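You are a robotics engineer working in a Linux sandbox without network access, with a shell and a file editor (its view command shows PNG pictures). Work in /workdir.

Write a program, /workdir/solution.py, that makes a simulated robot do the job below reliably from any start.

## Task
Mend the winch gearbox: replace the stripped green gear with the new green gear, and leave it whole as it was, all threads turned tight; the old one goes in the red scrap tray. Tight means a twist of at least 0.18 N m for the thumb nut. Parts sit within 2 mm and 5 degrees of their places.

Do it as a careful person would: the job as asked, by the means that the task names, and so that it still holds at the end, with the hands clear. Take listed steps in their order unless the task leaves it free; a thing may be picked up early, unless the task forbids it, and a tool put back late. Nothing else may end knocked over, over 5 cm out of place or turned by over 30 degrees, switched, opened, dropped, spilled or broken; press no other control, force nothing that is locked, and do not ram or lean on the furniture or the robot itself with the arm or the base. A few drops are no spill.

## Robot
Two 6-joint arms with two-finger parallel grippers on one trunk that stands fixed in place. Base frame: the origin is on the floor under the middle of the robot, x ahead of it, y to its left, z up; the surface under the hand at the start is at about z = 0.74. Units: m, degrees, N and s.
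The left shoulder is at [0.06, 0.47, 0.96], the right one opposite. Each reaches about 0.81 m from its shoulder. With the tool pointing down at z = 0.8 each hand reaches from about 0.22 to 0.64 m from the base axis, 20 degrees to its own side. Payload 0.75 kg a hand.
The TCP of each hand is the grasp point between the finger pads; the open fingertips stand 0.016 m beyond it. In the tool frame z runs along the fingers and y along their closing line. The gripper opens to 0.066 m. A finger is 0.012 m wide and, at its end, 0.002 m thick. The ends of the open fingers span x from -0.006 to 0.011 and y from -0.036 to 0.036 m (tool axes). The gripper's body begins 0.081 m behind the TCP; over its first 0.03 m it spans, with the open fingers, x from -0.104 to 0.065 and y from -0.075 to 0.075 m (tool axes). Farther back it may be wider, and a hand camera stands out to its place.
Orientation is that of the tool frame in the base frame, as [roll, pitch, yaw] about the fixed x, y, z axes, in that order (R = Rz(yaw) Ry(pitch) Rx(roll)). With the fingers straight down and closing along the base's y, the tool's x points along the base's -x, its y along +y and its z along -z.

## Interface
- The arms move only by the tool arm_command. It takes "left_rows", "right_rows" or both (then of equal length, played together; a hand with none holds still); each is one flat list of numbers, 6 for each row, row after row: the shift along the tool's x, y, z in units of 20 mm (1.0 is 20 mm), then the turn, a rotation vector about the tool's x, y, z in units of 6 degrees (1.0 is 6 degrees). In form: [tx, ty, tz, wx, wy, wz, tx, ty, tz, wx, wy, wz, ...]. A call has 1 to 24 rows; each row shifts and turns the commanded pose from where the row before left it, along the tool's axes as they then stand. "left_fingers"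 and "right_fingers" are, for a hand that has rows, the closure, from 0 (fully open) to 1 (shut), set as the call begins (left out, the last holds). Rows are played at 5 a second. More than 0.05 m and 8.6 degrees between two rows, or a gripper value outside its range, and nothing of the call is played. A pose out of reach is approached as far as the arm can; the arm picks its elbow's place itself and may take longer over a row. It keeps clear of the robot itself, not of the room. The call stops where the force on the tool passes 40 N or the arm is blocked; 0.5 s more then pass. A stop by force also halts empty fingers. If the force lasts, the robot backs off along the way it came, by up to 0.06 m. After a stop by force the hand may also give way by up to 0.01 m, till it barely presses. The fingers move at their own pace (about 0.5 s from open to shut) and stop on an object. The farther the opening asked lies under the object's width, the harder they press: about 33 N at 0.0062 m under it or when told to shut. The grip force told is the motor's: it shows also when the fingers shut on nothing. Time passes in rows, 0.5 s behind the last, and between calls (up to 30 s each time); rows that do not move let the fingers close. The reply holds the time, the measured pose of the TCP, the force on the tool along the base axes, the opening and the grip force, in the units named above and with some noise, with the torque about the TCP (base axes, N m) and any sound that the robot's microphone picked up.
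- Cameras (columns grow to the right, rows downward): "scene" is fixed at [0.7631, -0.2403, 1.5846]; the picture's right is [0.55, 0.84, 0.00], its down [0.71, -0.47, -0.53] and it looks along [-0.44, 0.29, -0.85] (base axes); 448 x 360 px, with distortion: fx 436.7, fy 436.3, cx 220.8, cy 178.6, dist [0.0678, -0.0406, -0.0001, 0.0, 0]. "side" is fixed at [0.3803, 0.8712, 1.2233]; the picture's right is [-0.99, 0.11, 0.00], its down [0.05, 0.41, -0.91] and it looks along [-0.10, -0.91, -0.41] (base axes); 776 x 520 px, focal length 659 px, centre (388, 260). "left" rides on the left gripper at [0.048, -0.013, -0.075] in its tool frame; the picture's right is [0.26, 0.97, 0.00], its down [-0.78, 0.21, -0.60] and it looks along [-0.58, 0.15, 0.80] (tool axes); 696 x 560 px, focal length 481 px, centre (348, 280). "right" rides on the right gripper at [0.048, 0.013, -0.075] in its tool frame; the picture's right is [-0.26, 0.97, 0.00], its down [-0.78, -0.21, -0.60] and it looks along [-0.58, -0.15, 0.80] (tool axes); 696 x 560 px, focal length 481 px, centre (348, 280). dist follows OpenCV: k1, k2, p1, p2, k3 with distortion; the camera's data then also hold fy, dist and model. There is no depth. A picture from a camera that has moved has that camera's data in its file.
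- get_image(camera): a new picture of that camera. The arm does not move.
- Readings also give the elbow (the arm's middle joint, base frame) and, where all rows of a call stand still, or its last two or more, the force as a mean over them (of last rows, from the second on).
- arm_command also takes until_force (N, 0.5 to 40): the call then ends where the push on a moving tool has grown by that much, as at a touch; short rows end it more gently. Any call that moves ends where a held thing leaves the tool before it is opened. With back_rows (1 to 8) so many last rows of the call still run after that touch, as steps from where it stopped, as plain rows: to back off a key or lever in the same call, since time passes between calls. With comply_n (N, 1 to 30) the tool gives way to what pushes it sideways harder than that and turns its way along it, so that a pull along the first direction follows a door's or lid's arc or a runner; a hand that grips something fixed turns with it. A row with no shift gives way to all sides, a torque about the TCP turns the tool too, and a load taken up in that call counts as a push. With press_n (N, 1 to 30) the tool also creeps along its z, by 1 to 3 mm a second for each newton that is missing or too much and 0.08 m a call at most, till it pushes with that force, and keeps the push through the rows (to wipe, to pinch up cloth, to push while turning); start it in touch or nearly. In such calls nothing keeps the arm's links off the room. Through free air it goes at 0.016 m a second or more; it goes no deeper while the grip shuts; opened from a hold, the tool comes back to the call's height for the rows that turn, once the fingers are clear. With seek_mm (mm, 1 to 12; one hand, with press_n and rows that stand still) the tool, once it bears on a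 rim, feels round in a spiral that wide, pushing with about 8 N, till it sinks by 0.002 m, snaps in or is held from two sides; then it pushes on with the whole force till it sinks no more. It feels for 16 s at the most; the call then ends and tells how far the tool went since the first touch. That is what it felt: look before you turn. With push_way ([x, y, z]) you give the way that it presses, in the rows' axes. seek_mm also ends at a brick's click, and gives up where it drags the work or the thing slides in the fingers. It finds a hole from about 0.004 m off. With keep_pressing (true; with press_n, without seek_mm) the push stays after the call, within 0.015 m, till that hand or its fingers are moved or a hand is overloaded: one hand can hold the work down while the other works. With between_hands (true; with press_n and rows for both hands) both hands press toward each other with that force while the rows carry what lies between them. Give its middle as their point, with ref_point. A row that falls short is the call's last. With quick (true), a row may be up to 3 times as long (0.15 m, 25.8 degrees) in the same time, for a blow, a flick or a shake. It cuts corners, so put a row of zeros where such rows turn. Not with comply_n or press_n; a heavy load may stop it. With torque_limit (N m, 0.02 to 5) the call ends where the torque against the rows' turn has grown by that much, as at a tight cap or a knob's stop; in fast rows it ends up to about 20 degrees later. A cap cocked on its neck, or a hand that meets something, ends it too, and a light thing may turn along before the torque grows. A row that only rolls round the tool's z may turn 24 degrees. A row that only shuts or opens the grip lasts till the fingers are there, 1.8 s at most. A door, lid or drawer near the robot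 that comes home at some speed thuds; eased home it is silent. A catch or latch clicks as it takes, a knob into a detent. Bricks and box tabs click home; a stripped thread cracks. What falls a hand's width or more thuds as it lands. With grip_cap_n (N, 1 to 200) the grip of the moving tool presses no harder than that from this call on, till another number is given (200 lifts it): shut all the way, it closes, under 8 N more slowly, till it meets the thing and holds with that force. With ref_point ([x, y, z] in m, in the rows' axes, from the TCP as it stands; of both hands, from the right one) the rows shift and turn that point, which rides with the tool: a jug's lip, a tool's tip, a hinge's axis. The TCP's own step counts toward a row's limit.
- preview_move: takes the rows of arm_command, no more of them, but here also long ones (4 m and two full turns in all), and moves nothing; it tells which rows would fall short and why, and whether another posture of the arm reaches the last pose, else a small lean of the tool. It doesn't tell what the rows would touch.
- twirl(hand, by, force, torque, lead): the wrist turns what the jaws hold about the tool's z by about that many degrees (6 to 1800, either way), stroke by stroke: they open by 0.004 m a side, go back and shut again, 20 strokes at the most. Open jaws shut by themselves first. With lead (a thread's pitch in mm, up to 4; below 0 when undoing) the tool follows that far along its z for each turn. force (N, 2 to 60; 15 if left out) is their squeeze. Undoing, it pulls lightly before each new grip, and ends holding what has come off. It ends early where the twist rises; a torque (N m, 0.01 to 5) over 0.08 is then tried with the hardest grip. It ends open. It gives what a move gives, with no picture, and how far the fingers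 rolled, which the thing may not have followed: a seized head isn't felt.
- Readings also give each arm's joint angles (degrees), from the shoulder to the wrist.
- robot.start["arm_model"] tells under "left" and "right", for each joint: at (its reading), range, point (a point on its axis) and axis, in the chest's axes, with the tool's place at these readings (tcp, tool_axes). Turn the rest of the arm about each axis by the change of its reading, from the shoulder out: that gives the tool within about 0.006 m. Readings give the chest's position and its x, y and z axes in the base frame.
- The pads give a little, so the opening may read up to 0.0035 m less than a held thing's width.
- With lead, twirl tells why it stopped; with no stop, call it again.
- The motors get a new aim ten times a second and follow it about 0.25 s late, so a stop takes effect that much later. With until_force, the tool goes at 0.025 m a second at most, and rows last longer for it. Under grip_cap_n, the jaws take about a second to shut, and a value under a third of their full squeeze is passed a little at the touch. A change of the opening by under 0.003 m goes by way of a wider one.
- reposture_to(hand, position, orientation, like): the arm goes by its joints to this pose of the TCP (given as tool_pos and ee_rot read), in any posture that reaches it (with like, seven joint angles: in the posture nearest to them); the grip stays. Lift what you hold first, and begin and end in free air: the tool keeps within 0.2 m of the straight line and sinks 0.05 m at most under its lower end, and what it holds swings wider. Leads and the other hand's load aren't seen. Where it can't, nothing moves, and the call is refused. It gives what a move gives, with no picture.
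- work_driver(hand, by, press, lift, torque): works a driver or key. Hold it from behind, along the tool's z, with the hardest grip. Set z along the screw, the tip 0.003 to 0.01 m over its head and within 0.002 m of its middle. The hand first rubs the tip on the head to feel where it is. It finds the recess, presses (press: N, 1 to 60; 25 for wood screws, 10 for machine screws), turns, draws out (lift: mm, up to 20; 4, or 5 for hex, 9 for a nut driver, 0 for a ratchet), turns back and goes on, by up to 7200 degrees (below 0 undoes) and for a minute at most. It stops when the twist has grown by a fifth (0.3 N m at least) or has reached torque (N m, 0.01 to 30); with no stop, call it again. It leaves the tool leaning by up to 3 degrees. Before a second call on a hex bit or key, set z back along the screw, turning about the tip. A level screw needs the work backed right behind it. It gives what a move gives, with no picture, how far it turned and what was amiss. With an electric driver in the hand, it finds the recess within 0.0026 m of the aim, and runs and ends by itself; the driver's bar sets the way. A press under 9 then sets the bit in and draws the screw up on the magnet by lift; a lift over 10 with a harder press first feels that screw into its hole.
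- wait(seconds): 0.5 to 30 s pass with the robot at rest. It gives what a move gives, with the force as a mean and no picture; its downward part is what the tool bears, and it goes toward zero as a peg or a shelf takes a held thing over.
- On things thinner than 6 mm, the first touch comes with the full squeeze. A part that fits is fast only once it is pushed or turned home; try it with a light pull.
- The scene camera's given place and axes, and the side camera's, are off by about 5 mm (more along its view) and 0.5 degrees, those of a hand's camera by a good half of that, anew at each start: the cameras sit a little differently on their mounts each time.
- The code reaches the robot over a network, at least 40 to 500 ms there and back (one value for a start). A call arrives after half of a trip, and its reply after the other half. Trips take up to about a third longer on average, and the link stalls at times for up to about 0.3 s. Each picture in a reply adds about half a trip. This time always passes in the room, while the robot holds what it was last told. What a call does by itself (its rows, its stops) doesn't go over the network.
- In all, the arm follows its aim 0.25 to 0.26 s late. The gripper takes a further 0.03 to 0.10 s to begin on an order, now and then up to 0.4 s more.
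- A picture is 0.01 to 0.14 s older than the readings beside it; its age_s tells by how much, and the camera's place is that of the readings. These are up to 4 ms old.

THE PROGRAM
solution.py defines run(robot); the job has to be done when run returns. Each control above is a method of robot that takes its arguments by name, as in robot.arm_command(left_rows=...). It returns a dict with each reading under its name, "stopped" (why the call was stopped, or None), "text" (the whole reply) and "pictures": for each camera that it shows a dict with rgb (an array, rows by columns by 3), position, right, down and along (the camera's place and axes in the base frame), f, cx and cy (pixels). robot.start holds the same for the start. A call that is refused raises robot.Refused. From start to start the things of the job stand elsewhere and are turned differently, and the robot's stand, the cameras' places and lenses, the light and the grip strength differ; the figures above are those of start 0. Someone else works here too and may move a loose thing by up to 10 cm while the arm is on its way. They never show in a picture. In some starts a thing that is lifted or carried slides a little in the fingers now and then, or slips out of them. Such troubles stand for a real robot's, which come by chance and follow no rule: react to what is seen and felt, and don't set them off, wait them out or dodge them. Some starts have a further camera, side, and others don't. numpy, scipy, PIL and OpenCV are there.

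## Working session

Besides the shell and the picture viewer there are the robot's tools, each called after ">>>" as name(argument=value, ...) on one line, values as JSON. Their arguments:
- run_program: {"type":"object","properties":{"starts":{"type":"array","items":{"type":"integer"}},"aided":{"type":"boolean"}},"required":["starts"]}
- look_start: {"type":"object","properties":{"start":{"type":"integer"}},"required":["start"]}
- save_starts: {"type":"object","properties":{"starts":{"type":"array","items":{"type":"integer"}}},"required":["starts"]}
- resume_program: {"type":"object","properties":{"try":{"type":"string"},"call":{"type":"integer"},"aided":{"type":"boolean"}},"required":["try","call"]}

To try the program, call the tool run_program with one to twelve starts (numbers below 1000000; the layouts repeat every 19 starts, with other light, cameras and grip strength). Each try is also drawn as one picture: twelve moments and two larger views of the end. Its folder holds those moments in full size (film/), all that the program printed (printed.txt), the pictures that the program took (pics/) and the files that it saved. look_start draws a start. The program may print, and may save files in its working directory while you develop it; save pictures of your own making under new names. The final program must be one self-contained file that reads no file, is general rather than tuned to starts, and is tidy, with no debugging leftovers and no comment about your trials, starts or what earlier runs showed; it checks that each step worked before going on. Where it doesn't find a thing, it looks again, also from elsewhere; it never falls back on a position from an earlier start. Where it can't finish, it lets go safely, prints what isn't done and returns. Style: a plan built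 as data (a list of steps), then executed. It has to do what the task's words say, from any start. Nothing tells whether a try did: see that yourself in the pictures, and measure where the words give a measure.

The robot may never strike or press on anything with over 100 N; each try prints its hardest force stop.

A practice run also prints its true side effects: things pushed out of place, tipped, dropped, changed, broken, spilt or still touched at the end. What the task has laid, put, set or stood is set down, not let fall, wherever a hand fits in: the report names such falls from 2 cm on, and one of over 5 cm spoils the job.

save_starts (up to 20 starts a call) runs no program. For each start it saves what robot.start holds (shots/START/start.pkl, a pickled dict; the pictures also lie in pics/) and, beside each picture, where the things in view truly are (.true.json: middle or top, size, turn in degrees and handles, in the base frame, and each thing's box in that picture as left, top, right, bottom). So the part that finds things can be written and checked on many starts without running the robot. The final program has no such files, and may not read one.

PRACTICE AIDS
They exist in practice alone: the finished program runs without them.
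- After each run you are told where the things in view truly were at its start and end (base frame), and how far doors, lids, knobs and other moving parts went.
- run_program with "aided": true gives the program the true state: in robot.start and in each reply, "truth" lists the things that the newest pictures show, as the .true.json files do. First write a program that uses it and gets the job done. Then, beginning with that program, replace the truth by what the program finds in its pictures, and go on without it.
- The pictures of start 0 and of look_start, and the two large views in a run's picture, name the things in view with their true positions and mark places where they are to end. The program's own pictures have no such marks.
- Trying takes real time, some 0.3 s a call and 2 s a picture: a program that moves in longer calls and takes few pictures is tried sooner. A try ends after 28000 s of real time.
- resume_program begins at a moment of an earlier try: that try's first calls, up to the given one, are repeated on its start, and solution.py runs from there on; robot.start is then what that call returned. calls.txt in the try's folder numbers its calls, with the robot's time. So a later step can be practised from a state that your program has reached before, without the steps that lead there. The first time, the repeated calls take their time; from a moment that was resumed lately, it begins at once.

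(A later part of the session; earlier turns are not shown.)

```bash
        self.angles = self.fused(np.array(read["joint angles"])[self.JOINTS] * DEG, pose, 0.04)
        self.opening, self.squeeze = 1000 * read["width"], read["finger_force"]
        self.force, self.torque = np.array(read["force"]), np.array(read["ft_torque"])
        self.stopped, self.text = reply.get("stopped"), reply.get("text", "")

    def felt_strain(self):
        """How far each joint's command lies ahead of the joint, judged by the motors' torque."""
        _, points, axes = self.chain(self.angles)
        return -self.SOFT * (np.cross(axes, points[4] - points) @ self.force / 1000 + axes @ self.torque)

    def call(self, control, **arguments):
        """Uses one of the robot's own controls, after which the command is only known from the motors' torque."""
        self.take(getattr(self.robot, control)(**arguments))
        self.strain = self.felt_strain()

    # ---- moves

    def play(self, commands, opening=None, **options):
        """Sends joint commands (the first is the present one) as rows."""
        poses = [self.chain(command)[0] for command in commands]
        rows = []
        for a, b in zip(poses, poses[1:]):
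            whole = untwist(inv(a) @ b, np.zeros(3))
            roll_only = np.abs(whole[:3]).max() < 0.3 and np.abs(whole[3:5]).max() < 0.1 * DEG
            if roll_only:
                whole[:5] *= np.abs(whole[5]) < 8.4 * DEG
            pieces = int(max(np.linalg.norm(whole[:3]) / 48, np.linalg.norm(whole[3:]) / DEG / (23 if roll_only else 8.4))) + 1
            for piece in range(pieces):
                back = rot(-whole[3:] * piece / pieces)
                rows.append(np.r_[back @ whole[:3] / 20, whole[3:] / DEG / 6] / pieces)
        if opening is not None:
            options[self.name + "_fingers"] = float(np.clip(1 - opening / 66, 0, 1))
        before = self.angles
        for first in range(0, len(rows), 24):
            flat = [float(value) for row in rows[first:first + 24] for value in row]
            self.take(self.robot.arm_command(**{self.name + "_rows": flat}, **options))
            if self.stopped:
                self.strain = self.felt_strain()
                return False
        self.strain = self.strain + commands[-1] - commands[0] - (self.angles - before)
        return True

    def follow(self, path, rest=0, **options):
        """Takes the joints through these angles, leading each command by its joint's friction."""
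        commands, strain, last = [self.angles + self.strain], self.strain.copy(), self.angles
        for angles in path:
            step = angles - last
            moving = np.abs(step) > 0.012 * DEG
            wanted = np.where(moving, np.sign(step) * np.maximum(self.PLAY, np.sign(step) * strain), strain)
            if last is self.angles and np.abs(wanted - strain).max() > 0.3 * DEG:
                commands.append(last + wanted)
            commands.append(angles + wanted)
            strain, last = wanted, angles
        done = self.play(commands + commands[-1:] * rest, **options)
        self.strain = np.clip(self.strain, -self.PLAY, self.PLAY) if done else self.strain
        return done

    def path_to(self, poses, pace, swing=7.0):
        """Joint angles along straight lines through these poses, at up to pace mm and swing degrees a row."""
        path, angles, start = [], self.angles, self.tool()
        for pose in poses:
            end = self.solve(pose, self.seed_for(pose))
            if end is None:
                raise Trouble(f"the {self.name} hand cannot reach {np.round(pose[:3, 3])}")
            whole = untwist(pose @ inv(start), start[:3, 3])
            rows = max(np.linalg.norm(whole[:3]) / pace, max(np.linalg.norm(whole[3:]), abs(end[5] - angles[5])) / DEG / swing)
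            shares = np.arange(1, int(rows * 1.25) + 2) / (int(rows * 1.25) + 1)
            first = angles
            for share in 0.5 * shares + 0.25 * (1 - np.cos(np.pi * shares)):
                blend = first + share * (end - first)
                way = frame(self.tool_at(blend)[:3, :3], start[:3, 3] + share * whole[:3])
                solved = self.solve(way, blend)
                path.append(blend if solved is None else solved)
            angles, start = end, pose
        return path

    def seed_for(self, pose):
        outward = self.outward(pose[:3, 3] - 200 * pose[:3, 2])
        roll = wrap(azimuth(np.cross(pose[:3, 1], UP)) - outward)
        return np.array([-self.side * outward, 25, 80, 0, 70, self.side * roll]) * DEG

    def go(self, *poses, pace=None, rest=0, **options):
        """Moves through free air."""
        pace = pace or (22 if self.holding else 36)
        if not self.follow(self.path_to(poses, pace), rest, **options):
            raise Trouble(f"the {self.name} hand was stopped: {self.stopped}")

    def miss(self, pose, point=None):
        """How far the tool's point (the fingertips if none is given) is from where that pose would have it."""
        point = TIPS if point is None else point
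        return apply(pose, point) - apply(self.tool(), point)

    def settle(self, pose, within=0.3, point=None, tries=6):
        """Creeps to a pose in free air."""
        for _ in range(tries):
            if np.linalg.norm(self.miss(pose, point)) < within:
                break
            self.go(pose, pace=6)

    def fingers(self, opening, **options):
        """Sets the opening and waits for the fingers."""
        self.play([self.angles + self.strain] * 3, opening, **options)


TIPS = np.array([2.0, 0.0, 16.0])

E
cd ../dev; cat > t1.py <<'E'
import glob,pickle,time
exec(''.join(open(f).read() for f in sorted(glob.glob('/workdir/src/[1-4]*.py'))))
np.set_printoptions(precision=2,suppress=True,linewidth=200)
class R: pass
for s in range(19):
    R.start=pickle.load(open(f'../shots/{s}/start.pkl','rb'))
    for h in('left','right'):
        a=Arm(R,h);six,H,sh=fit_fingers(View(R.start['pictures'][h]),inv(a.mount),a.opening)
        if s<4 or sh<0.7: print(s,h,six[:3],six[3:]/DEG,round(sh,2),a.mount[:3,3],rotvec(a.mount[:3,:3])/DEG, a.solve(a.tool(),a.seed_for(a.tool()))/DEG,a.seed_for(a.tool())/DEG)
E
python3 t1.py
```

```text
0 left [ 1.25 -4.58  0.73] [-0.07 -0.08  0.35] 0.78 [ 48.24 -11.91 -74.5 ] [-31.2  -23.98  72.48] [51.4  13.31 75.01 -0.   92.59 51.12] [51.4  25.   80.    0.   70.   51.17]
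0 right [-4.23 -3.44  1.09] [-0.03  0.03 -0.02] 0.85 [ 47.39  10.86 -74.85] [-25.73 -33.36 100.84] [53.95 26.06 64.47 -0.03 90.41 53.7 ] [53.95 25.   80.    0.   70.   53.74]
1 left [ 2.17 -0.29 -3.56] [-0.14 -0.14  0.3 ] 0.7 [ 47.87 -12.18 -74.71] [-31.16 -23.98  72.47] [ 56.26  37.72  42.7    0.08 100.59  55.91] [56.26 25.   80.    0.   70.   55.94]
1 right [ 1.59 -0.76 -4.03] [-0.   -0.   -0.19] 0.78 [ 48.03  10.74 -75.02] [-25.69 -33.34 100.85] [38.4  -2.   95.08  0.03 87.69 38.37] [38.4  25.   80.    0.   70.   38.43]
2 left [-1.88  1.28  6.43] [ 0.09  0.03 -0.11] 0.87 [ 48.83 -12.39 -74.63] [-31.24 -23.94  72.36] [43.12 17.74 83.73  0.02 79.41 42.83] [43.12 25.   80.    0.   70.   42.88]
2 right [-1.08 -0.88 -2.36] [-0.03 -0.02  0.03] 0.84 [ 46.5   12.86 -75.04] [-25.77 -33.31 100.73] [53.1  21.36 68.39  0.03 91.09 52.78] [53.1  25.   80.    0.   70.   52.83]
3 left [-1.42 -0.65 -5.89] [-0.07  0.03  0.19] 0.81 [ 47.68 -12.33 -74.52] [-31.17 -23.95  72.42] [51.13 12.22 80.77  0.   87.99 50.89] [51.13 25.   80.    0.   70.   50.93]
3 right [ 1.66  0.4  -2.21] [ 0.01  0.03 -0.01] 0.83 [ 48.69  11.15 -75.16] [-25.71 -33.33 100.77] [51.1  12.21 82.59  0.12 86.08 50.82] [51.11 25.   80.    0.   70.   50.88]
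18 left [-0.31 -1.07  2.36] [ 0.19 -0.06 -0.14] 0.67 [ 47.78 -13.21 -74.63] [-31.25 -24.07  72.37] [53.51 24.2  73.8   0.11 82.98 53.22] [53.51 25.   80.    0.   70.   53.28]
```

```bash
cd /workdir; ls; ls src dev runs; wc -l src/*; cat src/10_base.py src/20_shapes.py
```

```text
dev
pics
runs
shots
solution.py
src
start0
dev:
a1.py
a2.py
a3.py
a4.py
a5.py
a6.py
a7.py
a8.py
a9.py
crop.py
e2.py
exp_head.py
fits.pkl
g.pkl
kin.py
list.py
m.png
m.py
m1.png
mont.py
reach.py
t1.py
v0.py

runs:
002_start12
003_start12
004_start13
004_start17
004_start3

src:
10_base.py
20_shapes.py
30_vision.py
40_arm.py
  112 src/10_base.py
  179 src/20_shapes.py
  273 src/30_vision.py
  260 src/40_arm.py
  824 total
"""Mends the winch gearbox: swaps the stripped green gear for the new one.

Lengths are in mm and angles in degrees unless said otherwise; poses are 4 x 4 matrices.
The parts are found by fitting their known shapes to the hand cameras' pictures, and each
picture of the gearbox also calibrates the arm that took it.
"""
import copy
import itertools

import cv2
import numpy as np
from scipy.optimize import minimize
from scipy.spatial.transform import Rotation

TABLE = 740.0
X, Y, UP = np.eye(3)
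DEG = np.pi / 180


class Trouble(Exception):
    """A step did not work."""


# ---------------------------------------------------------------- poses

def rot(vector):
    return cv2.Rodrigues(np.asarray(vector, float))[0]


def rotvec(matrix):
    return Rotation.from_matrix(matrix).as_rotvec()


def frame(rotation=np.eye(3), at=(0, 0, 0)):
    pose = np.eye(4)
    pose[:3, :3], pose[:3, 3] = rotation, at
    return pose


def inv(pose):
    return frame(pose[:3, :3].T, -pose[:3, :3].T @ pose[:3, 3])


def apply(pose, points):
    return np.asarray(points, float) @ pose[:3, :3].T + pose[:3, 3]


def upright(at, yaw=0.0):
    return frame(rot(UP * yaw * DEG), at)


def shifted(pose, by):
    return frame(pose[:3, :3], pose[:3, 3] + by)


def twist(six, pivot):
    """The motion that turns about pivot by six[3:] (radians) and shifts by six[:3]."""
    turn = rot(six[3:])
    return frame(turn, pivot - turn @ pivot + six[:3])


def untwist(motion, pivot):
    return np.r_[apply(motion, pivot) - pivot, rotvec(motion[:3, :3])]


def between(a, b, share):
    return twist(untwist(b @ inv(a), a[:3, 3]) * share, a[:3, 3]) @ a


def unit(vector):
    return vector / (np.linalg.norm(vector, axis=-1, keepdims=True) + 1e-12)


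def heading(angle):
    return np.array([np.cos(angle * DEG), np.sin(angle * DEG), 0.0])


def azimuth(vector):
    return np.arctan2(vector[1], vector[0]) / DEG


def wrap(angle, period=360.0):
    return (angle + period / 2) % period - period / 2


def tilt(pose):
    return np.arccos(np.clip(pose[2, 2], -1, 1)) / DEG


def levelled(pose):
    """The pose with its z set straight up by the shortest turn."""
    turn = unit(np.cross(pose[:3, 2], UP)) * tilt(pose) * DEG
    return frame(rot(turn) @ pose[:3, :3], pose[:3, 3])


def hand_down(facing, lean=0.0):
    """Tool axes with the fingers down, the camera looking toward facing, and the tips leaning that way."""
    return rot(UP * facing * DEG) @ rot(-Y * lean * DEG) @ np.diag([-1.0, 1.0, -1.0])


def spread(shift, turn, axes=np.eye(3)):
    """Covariance of a twist from its deviations (mm, degrees) along the given axes."""
    both = np.kron(np.eye(2), axes)
    return both @ np.diag(np.r_[np.ones(3) * shift, np.ones(3) * turn * DEG] ** 2) @ both.T


def lever(offset):
    """Carries a twist to a pivot that lies offset away."""
    carry = np.eye(6)
    carry[:3, 3:] = np.cross(np.eye(3), offset).T
    return carry


# ---------------------------------------------------------------- shapes

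class Solid:
    """An upright prism, with points and outward normals round its outline."""
    hollow = False
    teeth = 0
    flanks = 0

    def __init__(self, centre, size, low, high, top=True, bottom=True):
        self.centre, self.size, self.low, self.high = np.array(centre, float), size, low, high
        self.top, self.bottom = top, bottom

    def span(self, points, eye):
        """The stretch of each ray from a point to the eye that lies between the end faces."""
        way = eye - points
        rise = np.where(np.abs(way[:, 2]) < 1e-9, 1e-9, way[:, 2])
        a, b = (self.low - points[:, 2]) / rise, (self.high - points[:, 2]) / rise
        return (np.maximum(np.minimum(a, b), 0), np.minimum(np.maximum(a, b), 1),
                points[:, :2] - self.centre, way[:, :2] + 1e-9)

    def edges(self, eye):
        """Rows of point, outward normal, tangent and weight for the edges that face the eye."""
        count = len(self.points)
        front = ((eye[:2] - self.points) * self.normals).sum(1) > 0
        normals = np.c_[self.normals, np.zeros(count)]
        tangents = np.cross(UP, normals)
        rows = []
        for height, open_face, wanted in ((self.high, eye[2] > self.high, self.top),
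                                          (self.low, eye[2] < self.low, self.bottom)):
            if self.hollow:
                weight = np.full(count, 1.0 * open_face)
            else:
                weight = np.where(front, 0.5, 1.0) if open_face else 1.0 * front
            rows.append(np.c_[self.points, np.full(count, height), normals, tangents, weight * wanted])
        away = eye[:2] - self.centre
        if self.flanks and np.linalg.norm(away) > 1.5 * self.size:
            for side in (-1, 1):
                normal = heading(azimuth(away) + side * np.arccos(self.size / np.linalg.norm(away)) / DEG)
                for share in (np.arange(self.flanks) + 0.5) / self.flanks:
                    height = self.low + share * (self.high - self.low)
                    rows.append(np.r_[self.centre + self.size * normal[:2], height, normal, UP, 1.0][None])
        return np.vstack(rows)

    def corners(self):
        return np.vstack([np.c_[self.points, np.full(len(self.points), z)] for z in (self.low, self.high)])


class Round(Solid):
    def __init__(self, centre, radius, low, high, **edges):
        super().__init__(centre, radius, low, high, **edges)
        angles = np.linspace(0, 2 * np.pi, int(10 + 2.5 * radius), endpoint=False)
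        self.normals = np.c_[np.cos(angles), np.sin(angles)]
        self.points = self.centre + radius * self.normals
        self.flanks = int((high - low) / 2.5)

    def hides(self, points, eye):
        first, last, start, way = self.span(points, eye)
        nearest = np.clip(-(start * way).sum(1) / (way * way).sum(1), first, last)
        return (last > first) & (np.linalg.norm(start + nearest[:, None] * way, axis=1) < self.size)


class Hole(Round):
    hollow = True

    def __init__(self, centre, radius, low, high):
        super().__init__(centre, radius, low - 0.3, high + 0.01)
        self.flanks = 0

    def hides(self, points, eye):
        return np.zeros(len(points), bool)


class Block(Solid):
    def __init__(self, half, low, high, **edges):
        super().__init__((0, 0), np.array(half, float), low, high, **edges)
        points, normals = [], []
        for normal in np.vstack([np.eye(2), -np.eye(2)]):
            along = np.abs(normal[::-1])
            reach = along @ self.size - 3
            for offset in np.linspace(-reach, reach, int(reach / 1.8) + 2):
                points.append(normal * self.size + offset * along)
                normals.append(normal)
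        self.points, self.normals = np.array(points), np.array(normals)

    def hides(self, points, eye):
        first, last, start, way = self.span(points, eye)
        a, b = (-self.size - start) / way, (self.size - start) / way
        return np.maximum(first, np.minimum(a, b).max(1)) < np.minimum(last, np.maximum(a, b).min(1))


class Toothed(Round):
    """A spur gear; phase is the angle of a tooth."""
    PROFILES = {26: ((23.5, 1.8), (26.0, 1.42), (27.9, 0.55)), 10: ((7.7, 1.35), (9.8, 1.55), (11.8, 0.6))}

    def __init__(self, centre, teeth, low, high, phase, worn=(0, 0)):
        super().__init__(centre, self.PROFILES[teeth][-1][0], low, high)
        self.teeth, self.worn, self.flanks = teeth, worn, 0
        self.set_phase(phase)

    def set_phase(self, phase):
        self.phase = phase
        radii, halves = np.array(self.PROFILES[self.teeth]).T
        radii, halves = np.r_[radii, radii[::-1]], np.r_[-halves, halves[::-1]]
        middles = wrap(phase + np.arange(self.teeth) * 360 / self.teeth)[:, None]
        left = np.where((self.worn[0] < middles) & (middles < self.worn[1]), 0.2, 1.0)
        self.angles = (middles * DEG + np.arcsin(halves / radii)).ravel()
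        self.radii = (radii[0] + (radii - radii[0]) * left).ravel()
        outline = np.c_[np.cos(self.angles), np.sin(self.angles)] * self.radii[:, None]
        sides = np.roll(outline, -1, 0) - outline
        self.points = self.centre + outline + sides / 2
        self.normals = unit(np.c_[sides[:, 1], -sides[:, 0]])

    def hides(self, points, eye):
        hit = super().hides(points, eye)
        if hit.any():
            first, last, start, way = self.span(points[hit], eye)
            shares = first[:, None] + (last - first)[:, None] * np.linspace(0, 1, 10)
            path = start[:, None] + shares[..., None] * way[:, None]
            rim = np.interp(np.arctan2(path[..., 1], path[..., 0]), self.angles, self.radii, period=2 * np.pi)
            hit[hit] = (np.linalg.norm(path, axis=2) < rim).any(1)
        return hit


class Part:
    """A rigid thing. Its origin is the middle of its underside; seat is its place in the gearbox."""

    def __init__(self, name, solids, seat, width=0.0, bite=0.0, radius=0.0, colour=None):
        self.name, self.solids, self.seat = name, solids, np.array(seat, float)
        self.width, self.bite, self.radius, self.colour = width, bite, radius, colour
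        self.height = max(solid.high for solid in solids)
        self.pose = None
        self.mounted = True
        self.hand = None
        self.in_hand = None


AXLE_TOP, STUD_TOP = 83.0, 93.0
WHEEL_PHASE = 180 / 26


def make_parts():
    """The gearbox as it stands at first: x runs along the bar toward the drum, z up from the table."""
    mid = (0, 0)
    case = [Block((114.5, 39.6), 6, 30.5, bottom=False),
            Toothed((-18, 0), 26, 34.5, 42, WHEEL_PHASE), Toothed((-18, 0), 10, 42, 50.8, 0),
            Round((-18, 0), 6.5, 50.8, 77), Toothed((-54, 0), 10, 35, 42, 0), Round((-54, 0), 3, 42, 44)]
    for end in (-1, 1):
        case += [Round((100 * end, 0), 7, 30.5, 78), Round((100 * end, 0), 3, 78, STUD_TOP, bottom=False)]
        case += [Round((104.5 * end, 29.8 * side), 3.1, 30.5, 33.3, bottom=False) for side in (-1, 1)]
    case += [Round((x, 0), 2.5, low, AXLE_TOP, bottom=False) for x, low in ((-18, 77), (18, 43), (54, 52))]

    def green(worn):
        return [Toothed(mid, 26, 0.5, 8, WHEEL_PHASE, worn), Toothed(mid, 10, 8, 16.8, 0),
                Round(mid, 6.5, 16.8, 34), Hole(mid, 3, 0, 34)]

    def nut(name, x):
        return Part(name, [Round(mid, 13.5, 0, 12.5), Hole(mid, 4.2, 0, 12.5)], (x, 0, 86), 27, 9.5, 14)

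    drum = [Toothed(mid, 26, 0.5, 8, WHEEL_PHASE), Round(mid, 13.9, 8, 23, top=False),
            Round(mid, 15, 23, 25), Hole(mid, 3, 0, 25)]
    bar = [Block((112, 10.05), 0.3, 8)] + [Hole((x, 0), 3.3, 0, 8) for x in (-54, -18, 18, 54)]
    bar += [Hole((x, 0), 3.8, 0, 8) for x in (-100, 100)]
    parts = [Part("case", case, (0, 0, 0)),
             nut("drum-end nut", 100), nut("motor-end nut", -100),
             Part("bridge bar", bar, (0, 0, 78), 20, 6.5, 113),
             Part("drum gear", drum, (54, 0, 52), 29, 11, 28, "blue"),
             Part("stripped gear", green((-150, -45)), (18, 0, 43), 13, 12, 28, "green"),
             Part("new gear", green((0, 0)), (18, 0, 43), 13, 12, 28, "green")]
    parts[-1].mounted = False
    return {part.name: part for part in parts}


def finger_corners(side, opening):
    """Corners of a finger in the tool frame, at its tip and 46 mm behind: inner -x, inner +x, outer +x, outer -x."""
    tip = [(-1.6, 0, 16), (8.3, 0, 16), (8.3, 2.05, 16), (-1.6, 2.05, 16)]
    root = [(-18.2, 4.5, -30), (17.5, 4.5, -30), (17.5, 22.05, -30), (-18.2, 22.05, -30)]
    return (np.array([tip, root]) + Y * opening / 2) * (1, side, 1)
```

```bash
cd /workdir; cat src/30_vision.py
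```

```text
# ---------------------------------------------------------------- pictures

class View:
    """A picture with its camera's pose; free marks the pixels that the fingers do not cover."""
    HUES = {"red": (-22, 9), "orange": (10, 36), "green": (85, 168), "blue": (205, 245)}

    def __init__(self, picture):
        self.rgb = np.ascontiguousarray(picture["rgb"])
        self.height, self.width = self.rgb.shape[:2]
        self.focal = np.array([picture["f"], picture.get("fy", picture["f"])])
        self.middle = np.array([picture["cx"], picture["cy"]]) - 0.5
        self.dist = np.asarray(picture.get("dist", np.zeros(5)), float)
        axes = Rotation.from_matrix(np.c_[picture["right"], picture["down"], picture["along"]]).as_matrix()
        self.pose = frame(axes, 1000 * np.asarray(picture["position"]))
        self.smooth = cv2.GaussianBlur(self.rgb.astype(np.float32), (0, 0), 0.9)
        mix = np.array([[1 / 3, 1 / 3, 1 / 3], [1.2, -1.2, 0], [-0.5, -0.5, 1]], np.float32)
        self.tones = cv2.transform(np.log(self.smooth + 18), mix)
        self.slopes = [cv2.Sobel(self.tones, -1, 1 - k, k) / 8 for k in (0, 1)]
        self.free = np.ones((self.height, self.width), np.uint8)
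        self.field = None

    def pixels(self, points):
        """Pixels of points that are given in the camera's frame."""
        flat = points[..., :2] / np.maximum(points[..., 2:], 1.0)
        if self.dist.any():
            square = np.minimum((flat ** 2).sum(-1, keepdims=True), 1.0)
            flat = flat * (1 + square * (self.dist[0] + square * (self.dist[1] + square * self.dist[4])))
        return flat * self.focal + self.middle

    def on_plane(self, pixel, height):
        """The point at that height which the pixel shows."""
        way = self.pose[:3, :3] @ np.r_[(pixel - self.middle) / self.focal, 1]
        return self.pose[:3, 3] + way * (height - self.pose[2, 3]) / min(way[2], -0.05)

    def shows(self, pixels):
        cells = np.round(pixels).astype(int)
        inside = ((cells > 3) & (cells < (self.width - 4, self.height - 4))).all(-1)
        inside[inside] = self.free[cells[inside][:, 1], cells[inside][:, 0]] > 0
        return inside

    def cover(self, points):
        """Marks the hull of these points of the camera's frame as not free."""
        hull = cv2.convexHull(np.clip(self.pixels(points), -4000, 4000).astype(np.int32))
        cv2.fillConvexPoly(self.free, hull, 0)

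    def mask_fingers(self, tool_in_camera, opening, margin=4):
        for side in (-1, 1):
            tip, root = finger_corners(side, opening)
            self.cover(apply(tool_in_camera, np.vstack([tip, root, root + 0.45 * (root - tip)])))
            knuckle = [(x, side * (opening / 2 + y), z) for x, z in ((-24, -35), (26, -37), (-24, -62), (29, -62))
                       for y in (-3, 45)]
            self.cover(apply(tool_in_camera, knuckle))
        self.free = cv2.erode(self.free, np.ones((2 * margin + 1,) * 2, np.uint8))

    def colour(self, name):
        """The pixels of that colour."""
        hue, saturation, value = cv2.split(cv2.cvtColor(self.smooth / 255, cv2.COLOR_RGB2HSV))
        low, high = self.HUES[name]
        least = 0.28 if name == "green" else 0.45
        return ((hue - low) % 360 < high - low) & (saturation > least) & (value > 0.09) & (self.free > 0)

    def from_above(self, image, xs, ys, height):
        """The image laid out on a level grid (rows along x), and which cells the picture shows."""
        grid = np.stack(np.broadcast_arrays(xs[:, None], ys[None], height), -1)
        points = apply(inv(self.pose), grid)
        pixels = self.pixels(points)
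        seen = self.shows(pixels) & (points[..., 2] > 20)
        return cv2.remap(image.astype(np.float32), pixels.astype(np.float32), None, cv2.INTER_LINEAR), seen

    def edge_strength(self, pixels, normals):
        """The slope across the wanted direction at rows of pixels, and how much it is an edge of that direction."""
        along_x, along_y = (cv2.remap(s, pixels.astype(np.float32), None, cv2.INTER_LINEAR) for s in self.slopes)
        a, b = normals[:, None, None, 0], normals[:, None, None, 1]
        across = np.linalg.norm(along_x * a + along_y * b, axis=2)
        aside = np.linalg.norm(along_x * b - along_y * a, axis=2)
        return across, across ** 2 / (across ** 2 + 3 * aside ** 2 + 1e-9) * across / (across + 0.03)

    def find_edges(self, pixels, normals, reach):
        """How far along each normal the likeliest edge lies, and how clear it is."""
        step = 0.5 if reach < 2.4 else 1.0
        offsets = np.arange(-max(3, int(2.5 * reach)), max(3, int(2.5 * reach)) + 0.01, step)
        slope, clear = self.edge_strength(pixels[:, None] + offsets[:, None] * normals[:, None], normals)
        clear[:, [0, -1]] = 0
        clear[:, 1:-1] *= (slope[:, 1:-1] >= slope[:, :-2]) & (slope[:, 1:-1] > slope[:, 2:])
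        best = np.clip((clear * np.exp(-0.5 * (offsets / reach) ** 2)).argmax(1), 1, len(offsets) - 2)
        row = np.arange(len(pixels))
        before, at, after = slope[row, best - 1], slope[row, best], slope[row, best + 1]
        fine = np.clip(0.5 * (before - after) / np.minimum(before - 2 * at + after, -1e-9), -1, 1)
        return offsets[best] + step * fine, clear[row, best]

    def best_shift(self, pixels, normals, reach):
        """The shift of at most reach pixels that lays these edges best on the picture's, and its score."""
        if self.field is None:
            small = cv2.GaussianBlur(self.tones, (0, 0), 1.4)[::2, ::2]
            gx, gy = (cv2.Sobel(small, -1, 1 - k, k) / 8 for k in (0, 1))
            xx, yy, xy = (gx * gx).sum(2), (gy * gy).sum(2), (gx * gy).sum(2)
            self.field = np.dstack([xx - yy, 2 * xy]) * (self.free[::2, ::2] / (xx + yy + 0.035 ** 2))[..., None]
        cells, half = np.round(pixels / 2).astype(int), int(reach / 2) + 1
        low, high = cells.min(0) - 2, cells.max(0) + 3
        stencil = np.zeros((high[1] - low[1], high[0] - low[0], 2), np.float32)
        np.add.at(stencil, (cells[:, 1] - low[1], cells[:, 0] - low[0]),
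                  np.c_[normals[:, 0] ** 2 - normals[:, 1] ** 2, 2 * normals[:, 0] * normals[:, 1]])
        move = np.array([[1.0, 0, half - low[0]], [0, 1.0, half - low[1]]])
        window = cv2.warpAffine(self.field.astype(np.float32), move, tuple(int(n) for n in high - low + 2 * half))
        match = cv2.matchTemplate(window, cv2.GaussianBlur(stencil, (0, 0), 0.8), cv2.TM_CCORR) / len(pixels)
        _, score, _, corner = cv2.minMaxLoc(match)
        return 2.0 * (np.array(corner) - half), score


class Fit:
    """Lays the edges of parts on a picture by one rigid motion.

    group and others are lists of (part, pose in the camera's frame); the others only hide things.
    doubt is the covariance of the motion about pivot, in the camera's frame.
    """

    def __init__(self, view, group, others, pivot, doubt):
        self.view, self.group, self.others, self.pivot, self.doubt = view, group, others, pivot, doubt
        self.motion, self.score, self.count, self.information = np.eye(4), 0.0, 0, np.zeros((6, 6))

    def hidden(self, points, motion, skip=None):
        hit = np.zeros(len(points), bool)
        for part, pose in [(part, motion @ pose) for part, pose in self.group] + self.others:
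            back = inv(pose)
            local = apply(back, points)
            for solid in part.solids:
                if solid is not skip:
                    hit |= solid.hides(local, back[:3, 3])
        return hit

    def in_view(self, rows, pose, motion, skip=None):
        """Points, tangents and weights of these edge rows, and which of them can be seen."""
        points = apply(pose, rows[:, :3])
        seen = (rows[:, 9] > 0) & (points[:, 2] > 20) & self.view.shows(self.view.pixels(points))
        lifted = points[seen] + 0.25 * rows[seen, 3:6] @ pose[:3, :3].T - 0.1 * unit(points[seen])
        seen[seen] = ~self.hidden(lifted, motion, skip)
        return np.c_[points, rows[:, 6:9] @ pose[:3, :3].T, rows[:, 9]], seen

    def samples(self, motion, teeth=True):
        found = []
        for part, pose in self.group:
            pose = motion @ pose
            rows = np.vstack([s.edges(inv(pose)[:3, 3]) for s in part.solids if teeth or not s.teeth])
            rows, seen = self.in_view(rows, pose, motion)
            found.append(rows[seen])
        return np.vstack(found)

    def project(self, samples, motion=np.eye(4)):
        points = apply(motion, samples[:, :3])
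        pixels = self.view.pixels(points)
        along = unit(self.view.pixels(points + 0.1 * samples[:, 3:6] @ motion[:3, :3].T) - pixels)
        return points, pixels, np.c_[along[:, 1], -along[:, 0]]

    def sensitivity(self, points, directions):
        """Pixels moved along the directions for each unit of twist."""
        depth = points[:, 2:]
        shift = self.view.focal[0] * np.c_[directions, -(directions * points[:, :2] / depth).sum(1)] / depth
        return np.c_[shift, np.cross(points - self.pivot, shift)]

    def guesses(self, teeth):
        """The best few motions of a coarse search over the doubt."""
        samples = self.samples(self.motion, teeth)
        if len(samples) < 15:
            return []
        root = np.linalg.cholesky(self.doubt)
        flow = np.stack([self.sensitivity(samples[:, :3], np.tile(way, (len(samples), 1))) @ root for way in np.eye(2)])
        mean = flow.mean(1)
        slide = np.linalg.pinv(mean)
        rest = (flow @ (np.eye(6) - slide @ mean)).reshape(-1, 6) / np.sqrt(len(samples))
        _, sizes, modes = np.linalg.svd(rest, full_matrices=False)
        steps = [min(int(2.2 * size / 3.5 + 0.4), most) for size, most in zip(sizes, (4, 3, 1))]
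        reach = min(3 * np.linalg.norm(mean, 2) + 3, 130)
        found = []
        for place in itertools.product(*[np.linspace(-2, 2, 2 * n + 1) if n else [0] for n in steps]):
            six = np.array(place) @ modes[:3]
            _, pixels, normals = self.project(samples, twist(root @ six, self.pivot))
            shift, score = self.view.best_shift(pixels, normals, reach)
            six = six + slide @ shift
            found.append((score * np.exp(-0.01 * six @ six), twist(root @ six, self.pivot) @ self.motion))
        return [motion for _, motion in sorted(found, key=lambda item: -item[0])[:3]]

    def refine(self, motion, reaches=(3, 2.2, 1.6, 1.3, 1, 1), teeth=True):
        """Gives the score, the motion, the number of edge points and their information matrix."""
        prior = np.linalg.inv(self.doubt)
        for turn, reach in enumerate(reaches):
            if turn % 3 == 0:
                samples, base = self.samples(motion, teeth), inv(motion)
                if len(samples) < 15:
                    return 0.0, motion, 0, np.zeros((6, 6))
            points, pixels, normals = self.project(samples, motion @ base)
            offsets, clear = self.view.find_edges(pixels, normals, 1.3 * reach)
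            slopes, so_far, step = self.sensitivity(points, normals), untwist(motion, self.pivot), np.zeros(6)
            for _ in range(4):
                weights = clear ** 2 * samples[:, 6] / (1 + ((offsets - slopes @ step) / (0.8 * reach)) ** 2) ** 2
                information = (slopes.T * weights) @ slopes
                step = np.linalg.solve(information + prior, (slopes.T * weights) @ offsets - prior @ so_far)
            motion = twist(step, self.pivot) @ motion
        score = np.average(clear * np.exp(-0.5 * offsets ** 2), weights=samples[:, 6])
        return score, motion, len(samples), information

    def turn_teeth(self, motion):
        """Sets the phase of each toothed solid of the group to what the picture shows."""
        for part, pose in self.group:
            pose = motion @ pose
            for solid in (solid for solid in part.solids if solid.teeth):
                phases, rows, trial = solid.phase + np.arange(-6, 6) * 30 / solid.teeth, [], copy.copy(solid)
                for phase in phases:
                    trial.set_phase(phase)
                    rows.append(trial.edges(inv(pose)[:3, 3])[:len(trial.points)])
                samples, seen = self.in_view(np.vstack(rows), pose, motion, solid)
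                if seen.sum() < 14 * len(phases):
                    continue
                _, pixels, normals = self.project(samples[seen])
                offsets, clear = self.view.find_edges(pixels, normals, 1.5)
                scores = np.zeros(len(seen))
                scores[seen] = clear * np.exp(-0.5 * (offsets / 1.5) ** 2)
                scores = scores.reshape(len(phases), -1).sum(1) / (seen.reshape(len(phases), -1).sum(1) + 5)
                best = scores.argmax()
                before, at, after = scores[best - 1], scores[best], scores[(best + 1) % len(phases)]
                solid.set_phase(phases[best] + 0.5 * (before - after) / min(before - 2 * at + after, -1e-9)
                                * 30 / solid.teeth)

    def run(self, search=True, teeth=True):
        """Fits the group; with teeth false, the coarse search does not rely on the gears' phases."""
        starts = [self.motion] + (self.guesses(teeth) if search else [])
        tried = [self.refine(motion, teeth=teeth) for motion in starts]
        prior = np.linalg.inv(self.doubt)
        sixes = [untwist(result[1], self.pivot) for result in tried]
        best = np.argmax([result[0] * np.exp(-0.004 * six @ prior @ six) for result, six in zip(tried, sixes)])
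        self.turn_teeth(tried[best][1])
        self.score, self.motion, self.count, self.information = self.refine(tried[best][1], (2, 1.5, 1.2, 1, 1))
        return self


def fit_fingers(view, tool_in_camera, opening):
    """The twist of the tool in its own frame that lays the fingers' outlines on the picture, with its information."""
    rows = []
    for side in (-1, 1):
        tip, root = finger_corners(side, opening)
        for a, b, out, shares in ((tip[0], tip[1], UP, np.linspace(0.15, 0.85, 12)),
                                  (tip[0], root[0], -X, np.linspace(0.04, 0.75, 24)),
                                  (tip[2], root[2], side * Y, np.linspace(0.04, 0.75, 24))):
            rows += [np.r_[a + share * (b - a), unit(b - a), out] for share in shares]
    rows, grey = np.array(rows), view.smooth.mean(2)
    prior, six = np.linalg.inv(spread(3.0, 0.3)), np.zeros(6)

    def pixels_at(motion, offset=0.0):
        return view.pixels(apply(tool_in_camera @ twist(motion, np.zeros(3)), rows[:, :3] + offset))

    for reach in (45, 32, 22, 14, 8, 5, 4):
        pixels = pixels_at(six)
        along = unit(pixels_at(six, 0.1 * rows[:, 3:6]) - pixels)
        normals = np.c_[along[:, 1], -along[:, 0]]
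        normals *= np.sign(((pixels_at(six, 0.1 * rows[:, 6:]) - pixels) * normals).sum(1))[:, None]
        offsets = np.arange(-reach, reach + 0.1, 0.5)
        path = (pixels[:, None] + offsets[:, None] * normals[:, None]).astype(np.float32)
        level = cv2.remap(grey, path, None, cv2.INTER_LINEAR, borderMode=cv2.BORDER_REPLICATE)
        rise = 2 * np.gradient(level, axis=1)
        peaks = (rise >= np.roll(rise, 1, 1)) & (rise > np.roll(rise, -1, 1))
        merit = peaks * rise / (np.maximum.accumulate(level, 1) + 10) * np.exp(-0.5 * (offsets / reach) ** 2)
        best, row = np.clip(merit.argmax(1), 1, len(offsets) - 2), np.arange(len(rows))
        before, at, after = rise[row, best - 1], rise[row, best], rise[row, best + 1]
        found = offsets[best] + np.clip(0.25 * (before - after) / np.minimum(before - 2 * at + after, -1e-9), -0.5, 0.5)
        slopes = np.array([((pixels_at(six + 1e-4 * way) - pixels) * normals).sum(1) / 1e-4 for way in np.eye(6)]).T
        step = np.zeros(6)
        for scale in (1.0, 0.5, 0.25, 0.2):
            weights = (at > 2.5) * view.shows(pixels) / (1 + ((found - slopes @ step) / (scale * reach)) ** 2) ** 2
            information = (slopes.T * weights) @ slopes / 4
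            step = np.linalg.solve(information + prior, (slopes.T * weights) @ found / 4 - prior @ six)
        six = six + step
    return six, information, weights.mean()
```

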